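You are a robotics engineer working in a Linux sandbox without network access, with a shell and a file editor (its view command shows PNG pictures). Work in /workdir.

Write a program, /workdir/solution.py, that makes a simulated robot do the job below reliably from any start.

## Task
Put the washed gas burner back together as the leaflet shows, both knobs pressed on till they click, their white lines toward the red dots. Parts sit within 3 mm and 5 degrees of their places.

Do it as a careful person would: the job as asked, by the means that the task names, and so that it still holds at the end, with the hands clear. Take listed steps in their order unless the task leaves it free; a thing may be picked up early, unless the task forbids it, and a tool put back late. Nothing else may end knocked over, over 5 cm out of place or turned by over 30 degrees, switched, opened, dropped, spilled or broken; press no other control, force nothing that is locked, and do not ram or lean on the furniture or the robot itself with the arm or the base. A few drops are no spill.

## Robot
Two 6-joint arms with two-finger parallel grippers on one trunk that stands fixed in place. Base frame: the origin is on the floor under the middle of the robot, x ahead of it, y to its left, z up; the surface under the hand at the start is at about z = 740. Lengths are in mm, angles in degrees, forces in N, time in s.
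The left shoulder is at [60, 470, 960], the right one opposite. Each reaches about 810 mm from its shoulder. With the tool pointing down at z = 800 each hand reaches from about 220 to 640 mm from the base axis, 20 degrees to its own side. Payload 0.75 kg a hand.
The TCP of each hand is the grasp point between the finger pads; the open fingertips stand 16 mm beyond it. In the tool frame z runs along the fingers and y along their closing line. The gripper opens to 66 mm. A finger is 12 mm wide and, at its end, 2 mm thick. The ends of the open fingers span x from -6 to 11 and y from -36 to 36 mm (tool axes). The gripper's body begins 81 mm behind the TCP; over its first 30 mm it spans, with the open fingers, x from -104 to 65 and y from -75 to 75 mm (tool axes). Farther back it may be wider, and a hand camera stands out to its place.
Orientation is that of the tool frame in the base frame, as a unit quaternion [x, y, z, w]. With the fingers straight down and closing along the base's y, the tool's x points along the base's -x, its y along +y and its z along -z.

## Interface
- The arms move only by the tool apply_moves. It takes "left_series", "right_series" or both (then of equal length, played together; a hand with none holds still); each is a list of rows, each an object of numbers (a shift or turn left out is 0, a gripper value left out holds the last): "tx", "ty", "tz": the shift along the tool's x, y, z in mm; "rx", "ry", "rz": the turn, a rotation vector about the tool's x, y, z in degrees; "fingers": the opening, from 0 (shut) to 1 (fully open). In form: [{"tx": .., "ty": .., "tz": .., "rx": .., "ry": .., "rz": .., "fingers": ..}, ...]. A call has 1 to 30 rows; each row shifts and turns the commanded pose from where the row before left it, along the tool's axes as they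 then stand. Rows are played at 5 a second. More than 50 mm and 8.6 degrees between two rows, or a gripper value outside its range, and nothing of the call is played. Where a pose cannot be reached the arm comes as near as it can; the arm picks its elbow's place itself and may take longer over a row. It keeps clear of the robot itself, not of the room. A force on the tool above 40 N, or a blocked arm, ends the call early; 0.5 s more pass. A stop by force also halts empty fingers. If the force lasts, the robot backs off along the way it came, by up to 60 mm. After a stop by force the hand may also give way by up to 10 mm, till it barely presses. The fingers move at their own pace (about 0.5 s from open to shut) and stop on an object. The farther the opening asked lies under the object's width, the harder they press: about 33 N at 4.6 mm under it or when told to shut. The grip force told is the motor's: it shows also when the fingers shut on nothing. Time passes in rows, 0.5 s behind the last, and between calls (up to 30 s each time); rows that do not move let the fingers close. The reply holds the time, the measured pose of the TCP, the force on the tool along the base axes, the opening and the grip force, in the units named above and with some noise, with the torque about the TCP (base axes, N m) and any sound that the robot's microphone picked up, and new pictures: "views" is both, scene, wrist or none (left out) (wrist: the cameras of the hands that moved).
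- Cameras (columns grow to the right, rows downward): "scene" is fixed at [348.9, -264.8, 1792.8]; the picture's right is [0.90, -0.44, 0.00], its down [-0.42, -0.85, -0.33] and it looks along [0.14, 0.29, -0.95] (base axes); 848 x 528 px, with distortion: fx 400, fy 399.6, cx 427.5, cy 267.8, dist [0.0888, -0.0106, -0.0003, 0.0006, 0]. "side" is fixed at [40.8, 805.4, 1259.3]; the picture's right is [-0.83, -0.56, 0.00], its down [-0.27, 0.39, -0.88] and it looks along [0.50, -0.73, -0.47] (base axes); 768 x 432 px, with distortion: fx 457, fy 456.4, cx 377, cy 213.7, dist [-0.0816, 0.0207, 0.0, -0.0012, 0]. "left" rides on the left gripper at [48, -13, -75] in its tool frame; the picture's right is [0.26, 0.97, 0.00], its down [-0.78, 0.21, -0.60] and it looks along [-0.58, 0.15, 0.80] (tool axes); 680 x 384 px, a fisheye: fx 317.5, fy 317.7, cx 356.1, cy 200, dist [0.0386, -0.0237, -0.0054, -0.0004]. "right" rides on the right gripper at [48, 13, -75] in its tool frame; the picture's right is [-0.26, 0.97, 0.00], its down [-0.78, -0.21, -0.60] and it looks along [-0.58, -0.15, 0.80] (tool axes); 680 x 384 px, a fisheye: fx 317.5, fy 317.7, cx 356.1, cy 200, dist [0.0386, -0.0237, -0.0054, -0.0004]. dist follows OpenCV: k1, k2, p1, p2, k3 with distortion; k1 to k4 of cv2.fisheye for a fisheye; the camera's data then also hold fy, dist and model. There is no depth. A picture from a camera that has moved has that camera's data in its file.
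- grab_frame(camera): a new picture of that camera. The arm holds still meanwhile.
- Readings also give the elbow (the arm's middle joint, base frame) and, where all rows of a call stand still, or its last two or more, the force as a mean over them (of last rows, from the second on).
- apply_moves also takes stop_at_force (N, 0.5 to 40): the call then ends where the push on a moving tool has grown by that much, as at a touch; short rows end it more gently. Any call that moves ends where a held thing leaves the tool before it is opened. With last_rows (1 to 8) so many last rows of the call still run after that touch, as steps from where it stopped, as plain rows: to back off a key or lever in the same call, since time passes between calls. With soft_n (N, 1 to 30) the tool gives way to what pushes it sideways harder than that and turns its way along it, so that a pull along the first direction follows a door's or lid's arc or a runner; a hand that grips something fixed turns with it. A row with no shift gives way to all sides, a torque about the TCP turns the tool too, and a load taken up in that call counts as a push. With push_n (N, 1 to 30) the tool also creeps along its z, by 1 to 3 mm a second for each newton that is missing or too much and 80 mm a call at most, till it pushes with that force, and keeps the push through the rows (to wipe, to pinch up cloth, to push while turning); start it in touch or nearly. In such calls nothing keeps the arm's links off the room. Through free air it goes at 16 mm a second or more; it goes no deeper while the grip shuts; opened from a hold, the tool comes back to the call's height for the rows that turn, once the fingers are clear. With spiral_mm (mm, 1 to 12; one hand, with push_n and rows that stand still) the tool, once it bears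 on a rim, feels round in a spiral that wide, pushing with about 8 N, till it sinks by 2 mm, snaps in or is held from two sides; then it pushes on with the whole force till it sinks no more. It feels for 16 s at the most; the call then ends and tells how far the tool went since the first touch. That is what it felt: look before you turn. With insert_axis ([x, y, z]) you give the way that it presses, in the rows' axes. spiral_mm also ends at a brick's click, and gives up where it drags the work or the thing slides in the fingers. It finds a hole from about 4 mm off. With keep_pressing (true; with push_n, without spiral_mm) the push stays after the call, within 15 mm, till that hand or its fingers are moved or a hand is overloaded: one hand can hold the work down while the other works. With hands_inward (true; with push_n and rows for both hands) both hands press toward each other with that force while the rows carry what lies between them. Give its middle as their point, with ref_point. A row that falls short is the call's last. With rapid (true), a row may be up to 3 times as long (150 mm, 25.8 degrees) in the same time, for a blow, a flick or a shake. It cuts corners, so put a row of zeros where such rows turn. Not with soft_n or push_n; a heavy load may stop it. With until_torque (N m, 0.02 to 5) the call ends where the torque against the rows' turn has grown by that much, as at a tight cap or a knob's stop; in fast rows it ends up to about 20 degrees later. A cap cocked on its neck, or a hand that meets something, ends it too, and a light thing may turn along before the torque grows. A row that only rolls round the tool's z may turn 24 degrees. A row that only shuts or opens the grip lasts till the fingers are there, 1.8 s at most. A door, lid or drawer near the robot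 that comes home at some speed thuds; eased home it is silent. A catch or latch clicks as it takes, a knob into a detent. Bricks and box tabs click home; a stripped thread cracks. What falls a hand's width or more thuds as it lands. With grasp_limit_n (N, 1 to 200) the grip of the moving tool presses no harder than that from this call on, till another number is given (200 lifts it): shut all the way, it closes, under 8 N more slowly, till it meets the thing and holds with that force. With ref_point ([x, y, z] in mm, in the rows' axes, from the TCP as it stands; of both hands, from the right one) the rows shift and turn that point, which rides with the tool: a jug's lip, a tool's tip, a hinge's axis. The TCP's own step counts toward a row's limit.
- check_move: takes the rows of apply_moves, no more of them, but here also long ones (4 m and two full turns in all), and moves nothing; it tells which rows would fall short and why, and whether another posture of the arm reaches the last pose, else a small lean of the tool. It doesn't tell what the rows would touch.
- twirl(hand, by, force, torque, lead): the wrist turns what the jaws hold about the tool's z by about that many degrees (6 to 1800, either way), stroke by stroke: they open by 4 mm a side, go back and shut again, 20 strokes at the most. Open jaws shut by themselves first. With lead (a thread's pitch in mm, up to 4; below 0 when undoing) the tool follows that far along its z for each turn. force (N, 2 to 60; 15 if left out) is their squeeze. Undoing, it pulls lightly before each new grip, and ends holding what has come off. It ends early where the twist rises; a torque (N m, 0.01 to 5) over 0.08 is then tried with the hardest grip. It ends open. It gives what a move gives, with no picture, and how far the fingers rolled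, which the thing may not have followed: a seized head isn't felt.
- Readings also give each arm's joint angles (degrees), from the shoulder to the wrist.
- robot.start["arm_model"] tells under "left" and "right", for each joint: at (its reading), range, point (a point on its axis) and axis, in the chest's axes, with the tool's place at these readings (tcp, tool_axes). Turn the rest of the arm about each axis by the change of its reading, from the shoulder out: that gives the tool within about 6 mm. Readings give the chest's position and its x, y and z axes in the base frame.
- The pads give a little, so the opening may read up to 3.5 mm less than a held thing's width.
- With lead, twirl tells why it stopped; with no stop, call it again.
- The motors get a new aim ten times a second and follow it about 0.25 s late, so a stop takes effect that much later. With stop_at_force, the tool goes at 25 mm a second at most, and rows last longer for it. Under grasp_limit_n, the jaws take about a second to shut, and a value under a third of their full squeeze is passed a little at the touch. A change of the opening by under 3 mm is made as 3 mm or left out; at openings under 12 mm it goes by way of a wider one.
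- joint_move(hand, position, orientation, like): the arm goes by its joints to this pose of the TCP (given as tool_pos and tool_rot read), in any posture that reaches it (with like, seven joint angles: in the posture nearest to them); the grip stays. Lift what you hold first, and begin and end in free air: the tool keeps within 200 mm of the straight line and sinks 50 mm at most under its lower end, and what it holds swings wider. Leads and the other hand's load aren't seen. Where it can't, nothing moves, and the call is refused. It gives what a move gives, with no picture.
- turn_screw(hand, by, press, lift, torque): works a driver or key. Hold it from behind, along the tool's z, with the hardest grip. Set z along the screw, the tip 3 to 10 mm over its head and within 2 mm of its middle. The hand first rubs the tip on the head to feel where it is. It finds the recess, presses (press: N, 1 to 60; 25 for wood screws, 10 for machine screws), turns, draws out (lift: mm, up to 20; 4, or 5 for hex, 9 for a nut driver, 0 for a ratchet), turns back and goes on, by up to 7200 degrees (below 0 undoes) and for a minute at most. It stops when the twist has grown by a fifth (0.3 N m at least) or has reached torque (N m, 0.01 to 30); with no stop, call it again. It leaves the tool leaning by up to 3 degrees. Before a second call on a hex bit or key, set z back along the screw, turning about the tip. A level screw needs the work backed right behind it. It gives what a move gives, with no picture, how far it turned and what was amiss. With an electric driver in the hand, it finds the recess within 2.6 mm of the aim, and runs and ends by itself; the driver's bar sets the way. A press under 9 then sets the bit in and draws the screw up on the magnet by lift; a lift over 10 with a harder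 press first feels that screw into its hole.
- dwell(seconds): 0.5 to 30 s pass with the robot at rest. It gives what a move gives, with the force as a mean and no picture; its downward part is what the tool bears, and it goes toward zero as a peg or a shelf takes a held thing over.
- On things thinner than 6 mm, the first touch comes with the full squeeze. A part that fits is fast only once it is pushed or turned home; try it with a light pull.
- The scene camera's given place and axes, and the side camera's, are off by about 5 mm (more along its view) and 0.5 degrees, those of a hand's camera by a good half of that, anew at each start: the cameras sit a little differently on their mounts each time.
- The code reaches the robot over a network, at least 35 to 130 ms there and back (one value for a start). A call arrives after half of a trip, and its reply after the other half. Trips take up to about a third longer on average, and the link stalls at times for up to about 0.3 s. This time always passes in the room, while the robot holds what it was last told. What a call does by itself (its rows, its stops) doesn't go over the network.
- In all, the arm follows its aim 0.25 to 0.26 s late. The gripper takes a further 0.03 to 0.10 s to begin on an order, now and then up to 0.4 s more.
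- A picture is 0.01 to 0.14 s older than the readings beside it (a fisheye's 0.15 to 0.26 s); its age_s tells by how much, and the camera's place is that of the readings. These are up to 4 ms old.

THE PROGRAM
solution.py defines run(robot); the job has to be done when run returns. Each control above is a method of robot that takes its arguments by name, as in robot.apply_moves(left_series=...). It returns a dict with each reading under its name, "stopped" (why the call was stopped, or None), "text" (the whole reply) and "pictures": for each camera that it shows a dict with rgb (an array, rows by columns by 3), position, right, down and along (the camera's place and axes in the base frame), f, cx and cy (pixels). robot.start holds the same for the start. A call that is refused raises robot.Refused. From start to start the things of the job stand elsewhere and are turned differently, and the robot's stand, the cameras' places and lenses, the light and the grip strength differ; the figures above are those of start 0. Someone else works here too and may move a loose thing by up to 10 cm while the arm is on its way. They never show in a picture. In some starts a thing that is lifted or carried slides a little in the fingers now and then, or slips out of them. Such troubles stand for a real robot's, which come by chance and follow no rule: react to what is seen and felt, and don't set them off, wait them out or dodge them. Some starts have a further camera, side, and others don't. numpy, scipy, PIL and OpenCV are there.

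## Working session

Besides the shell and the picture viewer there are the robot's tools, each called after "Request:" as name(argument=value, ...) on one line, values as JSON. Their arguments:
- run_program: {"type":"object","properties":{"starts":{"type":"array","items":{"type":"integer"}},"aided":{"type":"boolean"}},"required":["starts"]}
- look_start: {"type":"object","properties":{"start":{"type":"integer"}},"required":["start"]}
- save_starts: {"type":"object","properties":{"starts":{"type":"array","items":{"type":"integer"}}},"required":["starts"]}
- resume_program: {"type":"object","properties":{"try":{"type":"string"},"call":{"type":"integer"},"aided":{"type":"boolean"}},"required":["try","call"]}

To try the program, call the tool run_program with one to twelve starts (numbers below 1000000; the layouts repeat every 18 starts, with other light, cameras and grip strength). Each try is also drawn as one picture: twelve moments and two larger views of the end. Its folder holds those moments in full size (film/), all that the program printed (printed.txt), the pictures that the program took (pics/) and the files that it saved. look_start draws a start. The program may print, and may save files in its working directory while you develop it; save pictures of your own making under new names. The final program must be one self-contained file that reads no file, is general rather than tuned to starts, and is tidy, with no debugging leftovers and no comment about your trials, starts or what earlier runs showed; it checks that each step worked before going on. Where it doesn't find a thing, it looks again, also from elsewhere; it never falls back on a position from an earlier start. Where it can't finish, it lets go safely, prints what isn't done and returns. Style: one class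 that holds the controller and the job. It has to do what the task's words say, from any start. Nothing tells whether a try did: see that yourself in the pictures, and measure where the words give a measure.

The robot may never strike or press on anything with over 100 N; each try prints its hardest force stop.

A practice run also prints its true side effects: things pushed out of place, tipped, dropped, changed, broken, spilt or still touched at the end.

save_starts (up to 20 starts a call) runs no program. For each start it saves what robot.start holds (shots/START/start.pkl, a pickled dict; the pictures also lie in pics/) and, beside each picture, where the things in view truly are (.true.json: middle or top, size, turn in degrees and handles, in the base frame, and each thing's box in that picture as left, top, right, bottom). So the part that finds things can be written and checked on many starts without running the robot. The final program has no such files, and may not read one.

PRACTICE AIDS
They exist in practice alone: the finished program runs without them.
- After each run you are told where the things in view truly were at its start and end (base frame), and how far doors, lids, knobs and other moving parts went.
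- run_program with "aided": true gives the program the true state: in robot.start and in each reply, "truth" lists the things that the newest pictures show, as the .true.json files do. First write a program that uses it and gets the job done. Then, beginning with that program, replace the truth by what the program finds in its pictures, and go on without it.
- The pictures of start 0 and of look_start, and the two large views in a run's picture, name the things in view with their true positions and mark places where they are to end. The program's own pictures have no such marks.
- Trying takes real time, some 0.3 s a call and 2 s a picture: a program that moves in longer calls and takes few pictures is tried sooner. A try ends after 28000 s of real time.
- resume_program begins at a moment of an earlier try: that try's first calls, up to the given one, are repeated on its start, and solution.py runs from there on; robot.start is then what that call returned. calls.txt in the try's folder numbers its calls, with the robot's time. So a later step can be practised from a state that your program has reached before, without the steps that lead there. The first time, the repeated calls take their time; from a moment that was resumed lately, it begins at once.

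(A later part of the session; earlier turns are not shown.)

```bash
                                          orientation=spin.tolist(), like=arm.angles)
        except self.robot.Refused:
            return
        self._read(arm, reply)
        arm.command, arm.adrift = arm.joints if reply['stopped'] else joints, False
        self._mind_load(arm, reply)

    def _straight(self, arm, start, goal):
        """Joint angles along the straight way between two tool poses."""
        step = untwist(between(start, goal))
        return self._joints(arm, start @ twist(np.linspace(0, 1, 9)[1:, None] * step))

    def _move(self, arm, goal):
        self._follow(arm, self._straight(arm, self._tool(arm), goal))

    def _nudge(self, arm, goal, point):
        """One small step toward a goal, in which the place of a point on the tool counts most.

        The elbow is left alone where it can be, because its friction makes the height jump.
        """
        rates = jacobian(arm.name, arm.joints + self.state[arm.joint_slots], point)
        spin = untwist(goal @ np.linalg.inv(self._tool(arm)))[3:]
        miss = np.r_[self._miss(arm, goal, point), spin]
        weights = np.array([1, 1, 1, 0.3, 0.3, 0.3])
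        for elbow in (0, 1):
            used = weights[:, None] * rates * (1, 1, elbow, 1, 1, 1)
            step = np.linalg.solve(used.T @ used + 0.02 * np.eye(6), used.T @ (weights * miss))
            if np.linalg.norm(weights * (miss - rates @ step)) < 0.4:
                break
        step *= np.abs(step) > 0.02 + 0.07 * JOINT_PLAY
        command = arm.joints + step + arm.middle + np.sign(step) * JOINT_PLAY
        self._play(arm, [command + DITHER, command], rest=0)

    def _creep(self, arm, goal, point, way, within):
        """Moves a point that rides with the tool along a line to its goal, in corrected steps.

        Returns whether it got there; it gives up where something holds it back.
        """
        free, stalled, spare = arm.middle, 0.0, 8
        miss = self._miss(arm, goal, point)
        for _ in range(40):
            ahead, before = miss @ way, arm.joints
            spare -= ahead < STRIDE
            slack = within * (1 + 0.25 * max(4 - spare, 0))
            if np.hypot(*miss[:2]) < slack and abs(miss[2]) < 0.8 + slack or spare < 0:
                break
            step = min(ahead, STRIDE)
            self._nudge(arm, shift((step - ahead) * way) @ goal, point)
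            self._learn(arm, arm.joints - before)
            miss = self._miss(arm, goal, point)
            stalled = max(stalled + step - 1.5 * (ahead - miss @ way), 0) if step > 0 else 0
            say('   creep', miss, 'stalled', float(stalled), 'push', arm.push, 'dq', arm.joints - before)  #D
            if stalled > 8 or (stalled > 2 and arm.push > 6.5):
                arm.middle = free
                return False
            if stalled == 0 and arm.push < 4:
                free = arm.middle
        return np.linalg.norm(miss) < 4

    def _press(self, arm, goal, point, limit):
        """Lowers a point that rides with the tool till it bears, or clicks. Returns its height.

        The limit tells, for a height above the goal, how many mm the command may run ahead.
        """
        height, stalled, self.clicked = -self._miss(arm, goal, point)[2], 0.0, False
        for k in range(50):
            if k == 0:
                self._nudge(arm, shift(0, 0, height - STRIDE) @ goal, point)
            else:
                step = self._joints(arm, shift(STRIDE * DOWN) @ self._tool(arm)) - arm.joints
                self._play(arm, [arm.command + step], rest=0)
            before, height = height, -self._miss(arm, goal, point)[2]
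            stalled = max(stalled + STRIDE - 1.5 * (before - height), 0)
            say('   press', -self._miss(arm, goal, point), 'stalled', float(stalled), 'push', arm.push)  #D
            if self.clicked or height < -10 or arm.push > 30:
                break
            if stalled > limit(height) + (0 if arm.push > 4 else 5):
                break
        return height

    def _raised(self, arm, tool, height):
        """The tool pose lifted to a height, and drawn in as far as its reach then asks."""
        lifted = shift(0, 0, max(height - tool[2, 3], 0)) @ tool
        wrist = lifted[:3, 3] - HAND_LENGTH * lifted[:3, 2] - SHOULDERS[arm.name]
        excess = np.hypot(*wrist[:2]) - np.sqrt(max(597 ** 2 - wrist[2] ** 2, 0))
        return shift(*-unit(wrist[:2]) * max(excess, 0), 0) @ lifted

    def _travel(self, arm, goal, opening=None):
        """Goes up, across and down to a tool pose, high enough to clear everything."""
        start, points = self._tool(arm), self._obstacles(arm.held)
        load = arm.held and (arm.held.grip, arm.held.kind.low, arm.held.kind.high)
        wide = max(arm.opening, opening or 0)
        best = None
        for lift in (0, 25, 50, 80, 120, 170):
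            height = max(start[2, 3], goal[2, 3]) + lift
            up, over = self._raised(arm, start, height), self._raised(arm, goal, height)
            across = np.linspace(self._joints(arm, up), self._joints(arm, over), 24)
            tools = self._tool(arm, across)
            gap = np.minimum(clearance(tools, points, 0, wide, load), self._headroom(tools, wide))
            if best is None or gap.min() > best + 3:
                best = gap.min()
                path = [self._straight(arm, start, up), across, self._straight(arm, over, goal)]
            if best > 25:
                break
        self._follow(arm, np.clip(np.vstack(path), LOWEST_JOINTS - 4, HIGHEST_JOINTS + 2), opening)

    def _park(self, *arms):
        """Takes the arms out of the way."""
        for arm in arms:
            goal = PARKED[arm.name]
            if np.linalg.norm((forward(arm.name, arm.joints) - goal)[:3, 3]) > 40:
                arm.adrift = arm.adrift or not arm.held
                self._travel(arm, self._tool(arm, backward(arm.name, goal)),
                             None if arm.held else FULL_OPENING)

    def _other(self, arm):
        return self.arms[arm is self.arms[0]]

    # ----------------------------------------------------------------------------------- the room

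    @property
    def base(self):
        return shift(self.state[24:27]) @ turn('z', self.state[27])

    @property
    def holders(self):
        return [part.home for part in self.parts if part.kind is PRONG]

    def _floor(self, points):
        """The height of what lies under each point: the plate, a tray or the table."""
        heights = np.full(points.shape[:-1], TABLE)
        for pose, mesh, top in [*((tray, TRAY[0], TRAY_FLOOR) for tray in self.trays),
                                (self.base, BASE_BODY[0], PLATE)]:
            own = apply(np.linalg.inv(pose), points)[..., :2]
            inside = (own > mesh.points.min(0)[:2]) & (own < mesh.points.max(0)[:2])
            heights[inside.all(-1)] = top
        return heights + self.state[26] - PLATE

    def _grounded(self, kind, pose):
        """The pose moved up or down till the part rests on what lies under it."""
        points = apply(pose, kind.skin.data)
        return shift(0, 0, self._floor(points.mean(0)[None])[0] - points[:, 2].min()) @ pose

    def _headroom(self, tools, opening):
        """How far the hand stays above the floor; the fingertips may come 8 mm closer."""
        corners = apply(tools, hand_corners(opening))
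        heights = corners[..., 2] - self._floor(corners)
        heights[:, -4:] += 8 * (heights[:, -4:] > 0.8)
        return heights.min(1)

    def _obstacles(self, part=None, pose=None):
        """Points on all that is in the way but the part and, at a pose, what seats it there."""
        others = [other for other in self.parts if other is not part]
        seats = np.vstack([apply(self.base, BASE_POINTS),
                           *(apply(holder, HOLDER_POINTS) for holder in self.holders),
                           *(apply(other.pose, other.kind.points) for other in others
                             if other.seat is not None)])
        if pose is not None:
            gaps, _ = part.kind.skin.query(apply(np.linalg.inv(pose), seats), distance_upper_bound=6)
            seats = seats[gaps > 5]
        clouds = [STAND_POINTS, seats, *(apply(tray, RIM_POINTS) for tray in self.trays),
                  *(apply(other.pose, other.kind.points) for other in others if other.seat is None)]
        if self.leaflet is not None:
            clouds.append(apply(self.leaflet, LEAFLET_POINTS))
        return np.vstack(clouds)

    def _screens(self, thing=None):
        """The shapes that may hide a thing, or the base if no thing is named."""
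        screens = [(part.kind.shape[:1], part.pose) for part in self.parts
                   if part is not thing and not part.dropped]
        if thing is not None:
            screens += [(BASE_BODY + BASE[:5], self.base), *((HOLDER, at) for at in self.holders)]
        return screens

    # ------------------------------------------------------------------------------------ looking

    def _look(self, arm):
        shot = self.robot.grab_frame(camera=arm.name)['pictures'][arm.name]
        picture = develop(shot, self._tool(arm) @ self._mount(arm))
        mask_fingers(picture, self._mount(arm), arm.opening)
        picture.arm, picture.joints = arm, arm.joints
        return picture

    def _overview(self):
        self._park(*self.arms)
        shot = self.robot.grab_frame(camera='scene')['pictures']['scene']
        return develop(shot, self.scene_fix @ camera_pose(shot))

    def _viewpoints(self, arm, target, distance, margin=22, aim=0):
        """Tool poses from which the hand's camera faces a point, and how awkward each is."""
        turns = np.array([pointing(yaw, lean) for yaw in range(0, 360, 20)
                          for lean in (-35, -20, -5, 10, 25, 40)])
        sights = (turns @ self._mount(arm) @ turn('x', aim))[:, :3]
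        tools = shift(target - distance * sights[..., 2] - sights[..., 3]) @ turns
        costs = strain(self._joints(arm, tools))
        gaps = np.minimum(clearance(tools, self._obstacles(), 0, FULL_OPENING),
                          self._headroom(tools, FULL_OPENING))
        return tools, np.where(gaps > margin, costs, np.inf)

    def _look_down(self, pose, distance, sight=(0, 0, 1)):
        """A picture of a place, taken by the hand that best looks along a way given in its axes."""
        choices = []
        for arm in self.arms:
            tools, costs = self._viewpoints(arm, pose[:3, 3], distance, aim=18)
            sights = (between(pose, tools) @ self._mount(arm) @ turn('x', 18))[:, :3, 2]
            costs += 4 * np.linalg.norm(np.abs(sights) - sight, axis=1)
            costs += np.abs(self._joints(arm, tools) - arm.joints)[:, 5] / 150
            costs += np.linalg.norm(pose[:3, 3] - SHOULDERS[arm.name]) / 50
            choices.append((np.inf if arm.held else costs.min(), arm, tools[costs.argmin()]))
        cost, arm, tool = min(choices, key=lambda choice: choice[0])
        if cost == np.inf:
            return None
        self._park(self._other(arm))
        self._travel(arm, tool, FULL_OPENING)
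        return self._look(arm)

    def _base_views(self, arm, joints):
        """The base's pose in a camera's axes, and how it changes with the calibrated values."""
        states = self.state + 1e-3 * np.vstack([np.zeros(28), np.eye(28)])
        cameras = (forward(arm.name, joints + states[:, arm.joint_slots]) @ arm.mount
                   @ twist(states[:, arm.camera_slots]))
        views = between(cameras, shift(states[:, 24:27]) @ turn('z', states[:, 27]))
        return views[0], untwist(between(views[0], views[1:])).T / 1e-3

    def _measure_base(self, picture, search=0):
        """Measures the base in a hand's picture and refines the calibration with it.

        Returns the base's pose as this picture shows it, or None where it does not show it.
        """
        view, rates = self._base_views(picture.arm, picture.joints)
        noise = spread(VIEW_SIGMAS, np.linalg.inv(view))
        cov, start, screens = rates @ self.cov @ rates.T + noise, None, self._screens()
        if search:
            stances = shift(0, 0, self.state[26]) @ turn('z', self.state[27] + np.arange(-9, 10, 3))
            places = scan(picture, BASE, stances, self.state[24:26], (search, search), 4, 1)
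            if not places:
                return None
            start = match_marks(picture, BASE, self.base, cov, places[0][1], screens)
        result = fit(picture, BASE, self.base, cov, start, screens, (3, 2, 1.5))
        say('base', picture.arm.name, result.quality, result.count, untwist(between(self.base, result.pose)))  #D
        if result.quality < 0.5 or result.count < (120 if search else 25):
            return None
        soften = np.linalg.inv(np.eye(6) + result.info @ noise)
        seen = between(picture.pose, result.pose)
        self.views.append(Record(arm=picture.arm, joints=picture.joints, seen=seen,
                                 info=soften @ result.info, pull=soften @ result.pull))
        self._adjust()
        picture.pose = self._tool(picture.arm, picture.joints) @ self._mount(picture.arm)
        return picture.pose @ seen

    def _adjust(self):
        """Solves for the calibration that best explains all views of the base."""
        first, weight = self.prior
        for _ in range(3):
            info, pull = weight.copy(), weight @ (first - self.state)
            for view in self.views:
                expected, rates = self._base_views(view.arm, view.joints)
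                info += rates.T @ view.info @ rates
                pull += rates.T @ (view.info @ untwist(between(expected, view.seen)) + view.pull)
            step = np.linalg.solve(info, pull)
            self.state = self.state + step
            if np.abs(step).max() < 0.3:
                break
        self.cov = np.linalg.inv(info)

    def _calibrate(self, arm):
        """Looks at the base from well-spread orientations of the hand."""
        self._park(self._other(arm))
        used, good = [], 0
        for attempt in range(14):
            target = apply(self.base, np.array([(-55., 0, 0)]))[0]
            distance = (200, 250)[attempt % 2] if good else 270
            tools, costs = self._viewpoints(arm, target, distance, 25 if good > 1 else 45)
            if used:
                apart = [np.linalg.norm(untwist(between(tool, tools))[:, 3:], axis=1) for tool in used]
                costs -= np.minimum(np.min(apart, 0), 90) / 15
            if costs.min() < np.inf:
                used.append(tools[costs.argmin()])
                self._travel(arm, used[-1], FULL_OPENING)
                good += self._measure_base(self._look(arm), 70 if good < 4 else 0) is not None
            if good == 7:
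                return
        raise Setback(f'the {arm.name} camera does not find the base')

    def _measure(self, part, picture, least=0.5):
        """Refines a resting part's pose with a picture. Returns whether the picture shows it."""
        cov = part.cov + spread([1.5, 1.5, 0.5, 0.2, 0.2, 1])
        result = hunt(picture, part.kind.shape, part.pose, cov, self._screens(part))
        say('measure', part.kind.name, result.quality, result.count, result.pose[:3, 3], heading(result.pose), float(tilt(result.pose)), (result.pose - part.pose)[:3, 3])  #D
        if result.quality < least or result.count < 20:
            return False
        spin = 0 if part.kind in KEYED else heading(between(part.pose, result.pose))
        part.pose, part.cov = result.pose @ turn('z', -spin), result.cov
        return True

    def _measure_held(self, arm, picture):
        """Measures how the part sits in the hand; it is taken to have slid only where that shows."""
        part = arm.held
        part.pose, screens = self._tool(arm) @ part.grip, self._screens(part)
        pad, sway = np.linalg.inv(part.grip) @ PAD, 6 if part.kind in (BOWL, RING) else 1.5
        part.cov = spread([1, 0.7, 1, sway / 2, 1.5, sway / 2], pad)
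        best = fit(picture, part.kind.shape, part.pose, part.cov, None, screens)
        steady = best.quality  #D
        for scale in (1, 2.5):
            cov = spread([2 * scale, 0.8, 2 * scale, sway, 6 * scale, sway], pad)
            cov += spread([0, 0, 3 * scale, 0, 0, 0], np.linalg.inv(part.pose))
            slid = hunt(picture, part.kind.shape, part.pose, cov, screens)
            if slid.quality > best.quality + 0.1 * scale and slid.count > 0.6 * best.count:
                best = slid
            if best.quality > 0.65:
                break
        say('held', steady, best.quality, best.count, untwist(between(part.pose, best.pose)), 'opening', arm.opening)  #D
        if best.quality > 0.5 and best.count > 20:
            spin = 0 if part.kind in KEYED else heading(between(part.pose, best.pose))
            part.pose, part.cov = best.pose @ turn('z', -spin), best.cov
            part.grip = between(self._tool(arm), part.pose)

    def _sits(self, part, seat, picture):
        """Whether a picture shows the part on its seat. If it shows it elsewhere, that is noted."""
        kind, base = part.kind, self._measure_base(picture)
        place, screens = (self.base if base is None else base) @ seat, self._screens(part)
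        if kind not in KEYED:
            place = place @ turn('z', heading(between(place, part.pose)))
        best = fit(picture, kind.shape, place, spread([1, 1, 0.7, 1, 1, 2]), None, screens)
        steady = best.quality  #D
        for start in (place, part.pose):
            astray = hunt(picture, kind.shape, start, spread([4, 4, 5, 5, 5, 5]), screens)
            if astray.quality > best.quality + 0.15 and astray.count > 0.6 * best.count:
                best = astray
        off = between(place, best.pose)
        middle = (off - np.eye(4))[:3] @ np.r_[0, 0, kind.high[2] / 2, 1]
        say('sits', kind.name, steady, best.quality, best.count, middle, float(tilt(off)), heading(off))  #D
        if best.quality < 0.5 or best.count < 20:
            return False
        part.pose, part.cov = best.pose, spread([2, 2, 2, 2, 2, 2])
        return (np.linalg.norm(middle) < 3 and tilt(off) < 5
                and (kind not in KEYED or abs(heading(off)) < 5))

    # ------------------------------------------------------------------------------------ finding

    def _find_base(self, picture):
        stances = shift(0, 0, PLATE) @ turn('z', np.arange(-20, 21, 5))
        _, pose = scan(picture, BASE, stances, (500, 0), (220, 280), 4, 1)[0]
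        pose = fit(picture, BASE, pose, spread([5, 5, 0.01, 0.01, 0.01, 4]), reaches=(3, 2, 1.5)).pose
        self.state[24:] = *pose[:3, 3], heading(pose)
        self.prior = self.state.copy(), np.linalg.inv(self.cov)

    def _find_fixtures(self, picture):
        x, y = self.state[24:26]
        stances = shift(0, 0, TABLE) @ turn('z', np.arange(-15, 16, 3))
        self.trays = []
        for side in (1, -1):
            _, pose = scan(picture, TRAY, stances, (x - 20, y + side * 310), (130, 120), 5, 1)[0]
            self.trays.append(fit(picture, TRAY, pose, spread([8, 8, 0.1, 0.1, 0.1, 2]),
                                  others=[(BASE_BODY, self.base)]).pose)
        stances = shift(0, 0, TABLE + 2) @ turn('z', np.arange(-24, 25, 3))
        merit, pose = scan(picture, LEAFLET, stances, (x + 230, y), (80, 200), 8, 1)[0]
        self.leaflet = pose if merit > 0.4 else shift(x + 190, y, TABLE)

    def _sightings(self, part, picture, centre, extent, count):
        """Likely poses of a part within a rectangle, best first; known things are passed over."""
        kind, places = part.kind, []
        for level in (TRAY_FLOOR, PLATE)[:1 + part.dropped]:
            for shape, stances in ((kind.marks, kind.upright), (kind.shape, kind.fallen)):
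                if stances is kind.upright or part.dropped:
                    found = scan(picture, shape, shift(0, 0, level) @ stances, centre, extent, 3, 9)
                    places += [(merit, level, pose) for merit, pose in found]
        taken = [(self.base @ shift(122, -70, 0), 45),
                 *((other.pose @ shift((other.kind.low + other.kind.high) / 2), 15)
                   for other in self.parts if other is not part and other.known)]
        poses = []
        for _, level, pose in sorted(places, key=lambda place: -place[0]):
            middle = pose @ shift((kind.low + kind.high) / 2)
            if (abs(self._floor(middle[None, :3, 3])[0] - level) < 10
                    and all(np.linalg.norm((middle - at)[:2, 3]) > room for at, room in taken)):
                poses.append(self._grounded(kind, pose))
        return poses[:count]

    def _survey(self, picture):
        """Takes a first guess at each part's place from the scene camera."""
        for kind, count, tray in STOCK:
            centre = self.trays[tray][:2, 3] + (50, 0)
            for _ in range(count):
                part = Record(kind=kind, seat=None, known=True, dropped=False, touched=False,
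                              spurned=np.zeros((2, kind.grasps[..., 0, 0].size)))
                poses = self._sightings(part, picture, centre, (230, 200), 1)
                self._suppose(part, poses[0] if poses else self.trays[tray])
                part.home = part.pose
                self.parts.append(part)

    @staticmethod
    def _suppose(part, pose):
        """Gives a part a rough pose. A prong hangs a little to its arm's side in a holder."""
        if part.dropped:
            part.pose, part.cov = pose, spread([4, 4, 4, 5, 5, 8])
        elif part.kind is PRONG:
            part.pose, part.cov = pose @ shift(0, 0, 0.4) @ turn('y', -2.3), spread([5, 5, 0.7, 1, 1, 8])
        else:
            part.pose, part.cov = pose, spread([5, 5, 0.7, 0.3, 0.3, 8])

    def _take_stock(self, picture, centre, wanted):
        """Measures the tray and the loose parts about a place, and seeks those that have gone."""
        nearest = int(np.argmin([np.linalg.norm(tray[:2, 3] - centre) for tray in self.trays]))
        for sigma in (10, 45):
            cov = spread([sigma, sigma, 0.3, 0.1, 0.1, 1.5])
            result = hunt(picture, TRAY, self.trays[nearest], cov, self._screens(TRAY))
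            say('tray', result.quality, result.count, (result.pose - self.trays[nearest])[:2, 3])  #D
            if result.quality > 0.6 + sigma / 200 and result.count > 70:
                self.trays[nearest] = result.pose
                break
        near = [part for part in self.parts if part.seat is None and part is not wanted
                and np.linalg.norm(part.pose[:2, 3] - centre) < 110]
        for part in [wanted, *near]:
            part.known = not part.dropped and self._measure(part, picture)
        for part in [wanted, *near]:
            before = part.pose, part.cov
            for pose in [] if part.known else self._sightings(part, picture, centre, (130, 130), 4):
                self._suppose(part, pose)
                part.known = self._measure(part, picture, 0.68)
                if part.known:
                    break
                part.pose, part.cov = before
            part.dropped &= not part.known
            if part.known and not part.touched:
                part.home = self._grounded(part.kind, shift(part.pose[:3, 3]) @ turn('z', heading(part.pose)))

    def _places(self, part):
        """Where to look for a part: where it was, where the scene camera suggests, then all over."""
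        yield part.pose
        centre = self.state[24:26]
        for _ in range(2):
            yield from self._sightings(part, self._overview(), centre, (300, 560), 3)
            part.dropped = True
        for y, x in product((150, 300, 450, 0, -150, -300, -450), (340, 500, 660)):
            yield self._grounded(part.kind, shift(x, centre[1] + y, 0))

    def _locate(self, part):
        """Finds a part with a hand's camera, and measures it and what stands around it."""
        kind = part.kind
        for pose in self._places(part):
            for _ in range(2):
                spot = shift((pose @ shift((kind.low + kind.high) / 2))[:3, 3]) @ turn('z', heading(pose))
                sight = (0.45, 0.55, 0.7) if kind is PRONG and not part.dropped else (0, 0, 1)
                picture = self._look_down(spot, 160 + 0.6 * (kind.high - kind.low).max(), sight)
                if picture is None:
                    break
                self._take_stock(picture, spot[:2, 3], part)
                if not part.known:
                    break
                if np.linalg.norm((part.pose - pose)[:2, 3]) < 45:
                    return
                pose = part.pose
        raise Setback(f'the {kind.name} is nowhere to be seen')

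    # ----------------------------------------------------------------------------------- planning

    def _handling(self, part, grasps, pose, lift):
        """For each arm, the cost of each grasp of a part at a pose from which it is lifted."""
        kind, points = part.kind, self._obstacles(part, pose)
        points = points[np.linalg.norm(points - pose[:3, 3], axis=1) < 280]
        tools = pose @ grasps
        backs = shift([[(0, 0, -hold.approach)] for hold in kind.holds])
        stages = np.array([tools, tools @ backs, shift(0, 0, lift) @ tools])
        costs = np.array([strain(self._joints(arm, stages)).max(0) for arm in self.arms])
        costs += (tilt(tools @ turn('x', 180)) / 50) ** 2
        for row, hold in enumerate(kind.holds):
            which = costs[:, row].min(0) < np.inf
            if which.any():
                gaps = np.min([clearance(stage[row, which], points, hold.width, hold.opening)
                               for stage in stages]
                              + [self._headroom(tools[row, which], hold.opening) + 3], 0)
                costs[:, row, which] += np.where(
                    gaps > 0.5, 4 * ramp(gaps, 16, 2.5) ** 2 + 20 * ramp(gaps, 2.5, 0.5), np.inf)
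        return costs

    @staticmethod
    def _standoff(arm, tools):
        return shift(0, SIDES[arm.name] * 60, 0) @ tools @ shift(0, 0, -STANDOFF)

    def _pass_table(self, kind):
        """For each left and right grasp, the cost of holding a part with both, and its pose then."""
        if kind.name not in self.pass_tables:
            grasps = kind.grasps.reshape(-1, 4, 4)
            poses = np.tile(MEETING, (1500, 1, 1))
            poses[:, :3, :3] = Rotation.random(len(poses), random_state=0).as_matrix()
            poses = poses @ shift(-(kind.low + kind.high) / 2)
            left, right = (np.array([self._meeting_strain(arm, poses @ grasp) for grasp in grasps])
                           for arm in self.arms)
            best = np.array([(row + right).argmin(1) for row in left])
            costs = np.take_along_axis(left, best, 1) + np.take_along_axis(right, best.T, 1).T
            gaps = np.zeros(costs.shape)
            for k, grasp in enumerate(grasps):
                hold = kind.holds[k // len(kind.spins)]
                hand = apply(grasp, hand_points(hold.width + 6))
                others = np.flatnonzero((costs[k] < np.inf) | (costs[:, k] < np.inf))
                rows = others // len(kind.spins)
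                for width, opening in {(other.width, other.opening) for other in kind.holds}:
                    some = others[[kind.holds[row].width == width for row in rows]]
                    if len(some):
                        gaps[k, some] = np.min([
                            clearance(grasps[some] @ shift(0, 0, -back), hand, width, opening)
                            for back in (0, 40)], 0)
            gaps = np.minimum(gaps, gaps.T)
            costs += np.where(gaps > 6, 4 * ramp(gaps, 25, 6) ** 2, np.inf)
            self.pass_tables[kind.name] = costs + REGRASP, poses, best
        return self.pass_tables[kind.name]

    def _meeting_strain(self, arm, tools):
        """How awkward it is to hold a part for the other hand; each has to keep to its side."""
        costs = np.full(len(tools), np.inf, np.float32)
        fair = (tools[:, 1, 2] * SIDES[arm.name] < -0.35) & (tools[:, 2, 2] < 0.2)
        stages = np.array([tools[fair], self._standoff(arm, tools[fair])])
        costs[fair] = strain(self._joints(arm, stages)).max(0) / 2
        return costs

    def _plan(self, part, seat):
        """The next move on the cheapest way to the seat: to pick, to pass or to put the part."""
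        kind, grasps = part.kind, part.kind.grasps.copy()
        holder = next((k for k, arm in enumerate(self.arms) if arm.held is part), None)
        if holder is not None:
            row, column = divmod(part.grasp, len(kind.spins))
            grasps[row] = kind.spins @ np.linalg.inv(part.grip @ kind.spins[column])
        stations = [(seat, kind.entry)]
        tables = [self._handling(part, grasps, seat, kind.entry + HOVER)]
        tolls, risks = (np.repeat(column, len(kind.spins))
                        for column in zip(*((hold.toll, hold.risk) for hold in kind.holds)))
        tolls, risks = tolls + part.spurned, risks + part.spurned
        if holder is None:
            picking = self._handling(part, grasps, part.pose, 35).reshape(2, -1) + risks
        for effort in range(3):
            if effort == 1 and kind is not PRONG:
                turns = range(0, 360, 45) if kind in KEYED else (0,)
                stations += [(part.home @ turn('z', angle), 0) for angle in turns]
                tables += [self._handling(part, grasps, pose, HOVER) for pose, _ in stations[1:]]
            putting = np.array(tables)
            if kind not in KEYED:
                putting[...] = putting.min(3, keepdims=True)
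            putting = putting.reshape(len(tables), 2, -1)
            passing = self._pass_table(kind)[0] if effort == 2 else np.full((1, 1), np.inf)
            onward = putting[0] + tolls
            for _ in range(3):
                taking = onward + risks
                resting = [(table.reshape(2, -1) + taking).min() + REGRASP for table in tables[1:]]
                passes = np.array([passing + taking[1], passing.T + taking[0]])
                options = np.array([putting[0] + tolls, *map(np.add, putting[1:], resting),
                                    np.broadcast_to(passes.min(2), onward.shape)])
                onward = options.min(0)
            cost = (picking + onward).min() if holder is None else onward[holder, part.grasp]
            if cost < (9 if effort == 0 or kind is PRONG else np.inf):
                break
        if cost == np.inf:
            raise Setback(f'no grasp takes the {kind.name} to its place')
        if holder is None:
            hand, grasp = np.unravel_index((picking + onward).argmin(), onward.shape)
            return Record(act=self._pick, arm=self.arms[hand], grasp=grasp, cost=cost)
        arm, choice = self.arms[holder], options[:, holder, part.grasp].argmin()
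        if choice == len(stations):
            grasp = passes[holder, part.grasp].argmin()
            _, poses, best = self._pass_table(kind)
            pose = poses[best[(part.grasp, grasp) if holder == 0 else (grasp, part.grasp)]]
            return Record(act=self._pass, arm=self._other(arm), grasp=grasp, pose=pose, cost=cost)
        pose, entry = stations[choice]
        if kind not in KEYED:
            pose = pose @ kind.spins[tables[choice][holder, row].argmin()] @ kind.spins[column].T
        return Record(act=self._set_down if choice else self._put, arm=arm, grasp=part.grasp,
                      pose=pose, cost=cost)

    def _spurn(self, part, move):
        """Makes the grasp of a move that went wrong, and those like it, dearer in later plans."""
        grasps = part.kind.grasps.reshape(-1, 4, 4)
        apart = untwist(between(grasps[move.grasp], grasps)) / (15, 15, 15, 25, 25, 25)
        part.spurned[int(move.arm is self.arms[1])] += 4 * np.exp(-np.sum(apart ** 2, 1))

    def _choose(self, kind, seat):
        """The loose part of a kind that is the easiest to bring to a seat."""
        def cost(part):
            try:
                return self._plan(part, self.base @ seat).cost
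            except Setback:
                return np.inf

        loose = [part for part in self.parts if part.kind is kind and part.seat is None]
        loose = [part for part in loose if part.touched] or loose
        return min(loose, key=cost) if len(loose) > 1 else loose[0]

    # ----------------------------------------------------------------------------------- handling

    def _close_on(self, arm, part, grasp):
        """Brings the open fingers from before a part to one of its grasps and shuts them."""
        kind = part.kind
        hold = kind.holds[grasp // len(kind.spins)]
        goal = part.pose @ kind.grasps.reshape(-1, 4, 4)[grasp]
        self._move(arm, shift(0, 0, 2) @ goal @ shift(0, 0, 10 - hold.approach))
        closed = self._creep(arm, goal, PAD[:3, 3], goal[:3, 2], 0.9)
        if closed:
            self._play(arm, [], 0, rest=3)
            closed = max(hold.width - 4.5, 0.4 * hold.width) < arm.opening < hold.width + 1.5
            say('closed', arm.opening, hold.width)  #D
        if not closed:
            self._withdraw(arm, hold, hold.approach)
            raise Setback(f'the fingers did not close on the {kind.name}')
        slip = untwist(between(self._tool(arm), goal)) * (1, 0, 1, 0, 1, 0)
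        part.grip = twist(slip) @ between(goal, part.pose)
        part.grasp, part.hold, part.touched, arm.held = grasp, hold, True, part

    def _withdraw(self, arm, hold, distance):
        """Eases off, opens the fingers and draws them straight back."""
        self._play(arm, [arm.joints + arm.middle])
        arm.held = None
        self._play(arm, [], hold.opening, rest=2)
        self._move(arm, self._tool(arm) @ shift(0, 0, -distance))

    def _pick(self, part, move):
        arm, kind = move.arm, part.kind
        row, column = divmod(move.grasp, len(kind.spins))
        hold, before = kind.holds[row], part.pose
        self._park(self._other(arm))
        goal = part.pose @ kind.grasps[row, column] @ shift(0, 0, -hold.approach)
        self._travel(arm, goal, hold.opening)
        if not self._measure(part, self._look(arm)) or np.linalg.norm((part.pose - before)[:3, 3]) > 6:
            raise Setback(f'the {kind.name} is no longer where it was')
        self._close_on(arm, part, move.grasp)
        start = self._tool(arm)
        if kind is PRONG or part.pose[2, 3] > PLATE - 10:
            self._creep(arm, shift(0, 0, 18) @ start, part.grip[:3, 3], -DOWN, 2)
        self._move(arm, shift(0, 0, 35) @ start)
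        self._measure_held(arm, self._look(arm))

    def _pass(self, part, move):
        taker, giver, kind = move.arm, self._other(move.arm), part.kind
        self._travel(giver, move.pose @ np.linalg.inv(part.grip))
        self._measure_held(giver, self._look(giver))
        row, column = divmod(move.grasp, len(kind.spins))
        goal, hold = part.pose @ kind.grasps[row, column], part.hold
        self._travel(taker, self._standoff(taker, goal), kind.holds[row].opening)
        leaver = taker
        try:
            self._move(taker, goal @ shift(0, 0, -STANDOFF))
            part.pose = self._tool(giver) @ part.grip
            self._close_on(taker, part, move.grasp)
            giver.held, leaver = None, giver
            self._withdraw(giver, hold, STANDOFF)
        finally:
            self._move(leaver, shift(0, SIDES[leaver.name] * 60, 0) @ self._tool(leaver) @ shift(0, 0, -10))
            self._park(leaver)
        self._measure_held(taker, self._look(taker))

    def _set_down(self, part, move):
        """Stands the part on the spot that it came from."""
        arm = move.arm
        self._travel(arm, shift(0, 0, HOVER) @ move.pose @ np.linalg.inv(part.grip))
        self._measure_held(arm, self._look(arm))
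        self._press(arm, move.pose @ np.linalg.inv(part.grip), part.grip[:3, 3], lambda height: 2)
        self._withdraw(arm, part.hold, part.hold.approach)
        self._suppose(part, self._grounded(part.kind, shift(part.pose[:3, 3]) @ turn('z', heading(part.pose))))
        self._locate(part)

    def _put(self, part, move):
        """Lowers the part into its seat; where it bears on a rim, lifts it and tries close by."""
        arm, kind, planned = move.arm, part.kind, part.grip
        seat, entry, misses = between(self.base, move.pose), kind.entry, []
        home = min(0.45 * entry, 6.5)

        def limit(height):
            if kind is KNOB and height < home:
                return 40
            return 4 if height < 2 or (kind is PRONG and height > entry - 4) else 8

        self._travel(arm, shift(0, 0, entry + HOVER) @ move.pose @ np.linalg.inv(part.grip))
        for _ in range(10):
            picture = self._look(arm)
            base = self._measure_base(picture)
            self._measure_held(arm, picture)
            if tilt(between(planned, part.grip)) > 7:
                return
            place = (self.base if base is None else base) @ seat
            doubt = (place[:2, :3] @ part.cov[:3, :3] @ place[:2, :3].T)
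            goal = shift(*likeliest(2 * doubt + 1.5 * np.eye(2), misses), 0) @ place @ np.linalg.inv(part.grip)
            foot = part.grip[:3, 3]
            self._creep(arm, shift(0, 0, entry + 3) @ goal, foot, DOWN, 0.6)
            height = self._press(arm, goal, foot, limit)
            say('inserted', len(misses), untwist(between(place, part.pose)), self.clicked)  #D
            if self.clicked if kind is KNOB else height < home:
                self._withdraw(arm, part.hold, part.hold.approach)
                if not self._sits(part, seat, self._look(arm)):
                    raise Setback(f'the {kind.name} does not sit right')
                part.seat = seat
                return
            misses.append((part.pose - place)[:2, 3])
            self._move(arm, shift(0, 0, entry + HOVER - height) @ self._tool(arm))
        raise Setback(f'the {kind.name} does not go in')

    # -------------------------------------------------------------------------------- the whole job

    def _prepare(self):
        """Finds everything with the scene camera, then calibrates both arms on the base."""
        picture = self._overview()
        self._find_base(picture)
        self._find_fixtures(picture)
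        self._survey(picture)
        seen = self.base
        for arm in self.arms[::-1]:
            self._calibrate(arm)
        say('state', self.state)  #D
        fix = self.scene_fix = self.base @ np.linalg.inv(seen)
        self.trays, self.leaflet = [fix @ pose for pose in self.trays], fix @ self.leaflet
        for part in self.parts:
            part.pose, part.home = fix @ part.pose, fix @ part.home

    def _fit_part(self, kind, seat):
        """Brings a part of a kind to a seat, and starts afresh after each setback."""
        for attempts_left in range(7, -1, -1):
            part, move = next((arm.held for arm in self.arms if arm.held), None), None
            try:
                if part is None:
                    part = self._choose(kind, seat)
                    self._locate(part)
                for _ in range(12):
                    move = self._plan(part, self.base @ seat)
                    say('MOVE', kind.name, move.act.__name__, move.arm.name, move.cost, move.grasp, tilt(kind.grasps.reshape(-1, 4, 4)[move.grasp] @ turn('x', 180)), 'q', move.arm.joints)  #D
                    move.act(part, move)
                    if part.seat is not None:
                        return
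                raise Setback(f'the {kind.name} keeps shifting in the hand')
            except Setback as setback:
                say('SETBACK', setback)  #D
                if not attempts_left:
                    raise
                if move is not None:
                    self._spurn(part, move)

    def run(self):
        self._prepare()
        checkpoint(self, 'prepared')  #D
        self.assemble()

    def assemble(self, first=0):
        for number, (kind, seat) in list(enumerate(STEPS))[first:]:
            self._fit_part(kind, seat)
            checkpoint(self, number)  #D
        self._park(*self.arms)
E
python - <<'E'
p='/workdir/src/a_geometry.py'; s=open(p).read()
old=s[s.index("def jacobian("):s.index("def strain(")]
new='''def jacobian(hand, joints, point=np.zeros(3)):
    """How a point that rides with the tool moves, and how the tool turns, with each joint."""
    tools = forward(hand, joints + 1e-3 * np.vstack([np.zeros(6), np.eye(6)])) @ shift(point)
    turns = untwist(tools[1:] @ np.linalg.inv(tools[0]))[:, 3:]
    return np.hstack([(tools[1:] - tools[0])[:, :3, 3], turns]).T / 1e-3


'''
s=s.replace(old,new)
s=s.replace("JOINT_PLAY = np.array([0.15, 0.75, 0.35, 0.08, 0.15, 0.08])","JOINT_PLAY = np.array([0.11, 0.72, 0.3, 0.08, 0.1, 0.08])")
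s=s.replace('''def pointing(yaw''','''def likeliest(cov, misses):
    """Where in a plane to try next for a hole, given the doubt about it and the tries that missed."""
    spots = np.array(list(product(np.arange(-7, 7.1, 0.25), repeat=2)))
    chances = np.exp(-0.5 * np.sum(spots @ np.linalg.inv(cov) * spots, 1))
    for miss in misses:
        chances *= 1 - 0.85 * np.exp(-0.5 * np.sum((spots - miss) ** 2, 1))
    return spots[chances.argmax()]


def pointing(yaw''')
open(p,'w').write(s)
p='/workdir/src/b_shapes.py'; s=open(p).read()
s=s.replace("def holds(width, room, contact, leans, yaws=(0,), toll=0.0):","def holds(width, room, contact, leans, yaws=(0,), toll=0.0, risk=0.0):")
s=s.replace("The room is left beside the part as the fingers come; the toll counts against fitting it so.","The room is left beside the part as the fingers come. The risk counts against taking the part\n    so, and the toll against fitting it so.")
s=s.replace("opening=width + 2 * room, toll=toll,","opening=width + 2 * room, toll=toll, risk=risk,")
s=s.replace("(0, 180), toll=7),","(0, 180), toll=7, risk=3),").replace("LEANS + FLAT_LEANS, (0, 180), toll=np.inf),","LEANS + FLAT_LEANS, (0, 180), toll=np.inf, risk=3),")
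open(p,'w').write(s)
p='/workdir/dev/t_plan.py'; s=open(p).read()
s=s.replace("J.parts=[Record(kind=k,pose=T,home=T,seat=None) for k,T in TH]; J.holders=[T for k,T in TH if k is PRONG]","J.parts=[Record(kind=k,pose=T,home=T,seat=None,dropped=False,touched=False,known=True,spurned=np.zeros((2,k.grasps[...,0,0].size))) for k,T in TH]")
s=s.replace("""        if act=='_put':
            m.arm.held=None; part.pose=m.pose
            if m.final: break""","""        if act in('_put','_set_down'):
            m.arm.held=None; part.pose=m.pose
            if act=='_put': break""").replace("arm=m.arm if act=='_pick' else [a for a in J.arms if a is not m.arm][0]","arm=m.arm")
open(p,'w').write(s)
E
grep -n "in KEYED\|in (BOWL" src/d_job.py | head -3; cd dev; python t_plan.py
```

```text
456:        spin = 0 if part.kind in KEYED else heading(between(part.pose, result.pose))
464:        pad, sway = np.linalg.inv(part.grip) @ PAD, 6 if part.kind in (BOWL, RING) else 1.5
478:            spin = 0 if part.kind in KEYED else heading(between(part.pose, best.pose))
0 10s bo(4.9)L28 tu(3.7)L28 tu(7.2)L28 he(1.9)L35 ri(9.2)R48 cr(5.8)R48 ca(6.4)R48 pr(6.1)R50e40 pr(1.3)R28f42 pr(17.3)R35f81^>L75e40^ pr(15.2)R38e40^>L120f10>R50e40 kn(2.2)L10 kn(3.8)L0
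1 7s bo(4.9)L28 tu(3.0)L10 tu(6.6)L10 he(1.2)L10 ri(6.4)R42 cr(5.4)R48 ca(6.7)R48 pr(4.8)R44e40 pr(0.9)R20f42 pr(15.9)R10f81>L75e40^ pr(14.0)R28f62>L120f10>R50e40 kn(1.9)L0 kn(2.1)L0
2 5s bo(7.0)L28 tu(8.3)L48 tu(14.5)L54 he(4.5)L48 ri(4.2)R28 cr(3.7)R35 ca(4.3)R28 pr(5.3)R38e40^ pr(0.5)R10f42 pr(26.0)R38e40^>L120f10>R42f85>L56e40^ pr(15.4)R38e40^>L120f10>R44e40 kn(4.3)L35 kn(6.5)L20
3 7s bo(5.0)L28 tu(4.0)L28 tu(3.7)L28 he(1.8)L35 ri(4.3)R28 cr(3.7)R28 ca(7.5)R35 pr(5.4)R38e40^ pr(0.4)R10f42 pr(20.0)R0f85>L75f62>R150f10>L44e40 pr(12.1)R10f62>L120f10>R38e40^ kn(4.0)L10 kn(2.1)L0
4 7s bo(4.9)L28 tu(2.8)L10 tu(3.2)L10 he(1.1)L10 ri(6.7)R48 cr(6.0)R48 ca(9.7)R54 pr(6.0)R44e40 pr(1.3)R28f42 pr(20.3)R28f62>L75f85^>R150f10^>L10f42^ pr(15.8)R38e40^>L120f10>R56e40 kn(1.9)L0 kn(1.9)L0
5 6s bo(5.0)L28 tu(3.9)L28 tu(3.7)L28 he(1.9)L35 ri(4.4)R28 cr(4.1)R35 ca(6.6)R28 pr(5.0)R38e40^ pr(0.4)R10f42 pr(20.5)R20f62>L90f85>R150f10>L44e40 pr(13.2)R28f62>L120f10>R44e40 kn(2.6)L20 kn(2.0)L0
6 7s bo(5.0)L28 tu(4.6)L35 tu(5.4)L28 he(2.5)L35 ri(4.0)R20 cr(3.5)R20 ca(3.8)R20 pr(6.0)R38e40^ pr(0.1)R0f42 pr(14.9)R35f81 pr(12.1)R10f62>L120f10>R38e40^ kn(3.2)L20 kn(2.1)L0
7 7s bo(5.0)L28 tu(2.8)L10 tu(2.7)L10 he(1.1)L10 ri(5.9)R42 cr(7.0)R48 ca(6.1)R48 pr(5.8)R50e40 pr(1.2)R20f42 pr(19.2)R20f62>L90f85^>R150f10^>L10f42^ pr(14.2)R35f81^>L75e40^ kn(1.9)L0 kn(1.9)L0
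8 6s bo(4.9)L28 tu(3.2)L20 tu(4.0)L35 he(1.7)L35 ri(4.9)R35 cr(4.5)R35 ca(4.7)R35 pr(6.1)R44e40 pr(0.6)R10f42 pr(16.7)R20f85^>L62e40^ pr(12.6)R20f62>L120f10>R50e40 kn(2.1)L0 kn(1.9)L0
9 7s bo(4.9)L28 tu(4.4)L35 tu(7.4)L28 he(2.1)L35 ri(3.4)R10 cr(2.8)R10 ca(3.2)R10 pr(3.5)R20f42^ pr(0.1)R0f42 pr(11.9)R35f81 pr(3.4)R10f42^ kn(3.9)L28 kn(2.1)L0
10 6s bo(4.9)L28 tu(4.1)L28 tu(4.5)L35 he(1.9)L35 ri(3.9)R20 cr(3.7)R10 ca(3.7)R10 pr(6.6)R38e40^ pr(0.1)R0f42 pr(14.3)R35f81 pr(12.1)R10f62>L120f10>R38e40^ kn(2.7)L20 kn(1.9)L0
11 4s bo(5.0)L28 tu(4.4)L35 tu(4.0)L28 he(2.6)L35 ri(9.3)R54 cr(7.7)R54 ca(8.2)R54 pr(7.8)R56e40 pr(1.5)R35f42 pr(18.4)R35f81^>L75e40^ pr(16.5)R38e40^>L120f10>R56e40 kn(3.9)L20 kn(3.9)L0
12 7s bo(4.9)L28 tu(3.0)L10 tu(3.1)L20 he(1.1)L10 ri(5.2)L35 cr(5.4)R48 ca(5.5)R48 pr(5.0)R44e40 pr(1.0)R20f42 pr(16.2)R10f81^>L75e40^ pr(14.4)R28f62>L120f10>R56e40 kn(1.9)L0 kn(2.1)L10
13 6s bo(4.9)L28 tu(4.5)L35 tu(4.5)L20 he(1.9)L35 ri(3.9)R20 cr(3.5)R20 ca(3.9)R20 pr(6.1)R38e40^ pr(0.1)R0f42 pr(15.3)R35f81 pr(12.3)R10f62>L120f10>R38e40^ kn(3.9)L28 kn(2.1)L0
14 8s bo(5.0)L28 tu(2.8)L0 tu(5.4)L10 he(0.4)L0 ri(5.2)L35 cr(5.5)R48 ca(5.7)R48 pr(4.8)R44e40 pr(1.1)R20f42 pr(17.7)R20f62>L180f10>R90f85^>L20f42 pr(14.1)R35f81>L75e40^ kn(1.9)L0 kn(2.0)L0
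15 7s bo(4.9)L28 tu(2.9)L20 tu(2.9)L10 he(1.2)L10 ri(4.7)R28 cr(4.3)R35 ca(8.3)R35 pr(5.4)R44e40 pr(0.4)R10f42 pr(19.9)R0f85>L90f62>R150f10^>L10f42^ pr(12.3)R20f62>L120f10>R44e40 kn(2.1)L10 kn(2.0)L10
16 8s bo(4.9)L28 tu(2.9)L10 tu(5.9)L10 he(1.2)L10 ri(5.2)R35 cr(4.2)R35 ca(5.0)R28 pr(5.4)R38e40^ pr(0.4)R10f42 pr(11.3)R42f85>L42f42 pr(12.3)R20f62>L120f10>R44e40 kn(2.0)L10 kn(2.3)L0
17 7s bo(4.9)L28 tu(4.5)L35 tu(4.3)L35 he(2.1)L35 ri(3.9)R20 cr(3.5)R28 ca(8.9)R10 pr(5.7)R38e40^ pr(0.1)R0f42 pr(20.1)R0f85>L75f62>R150f10>L44e40 pr(13.1)R10f62>L120f10>R38e40^ kn(3.3)L28 kn(2.1)L0
```

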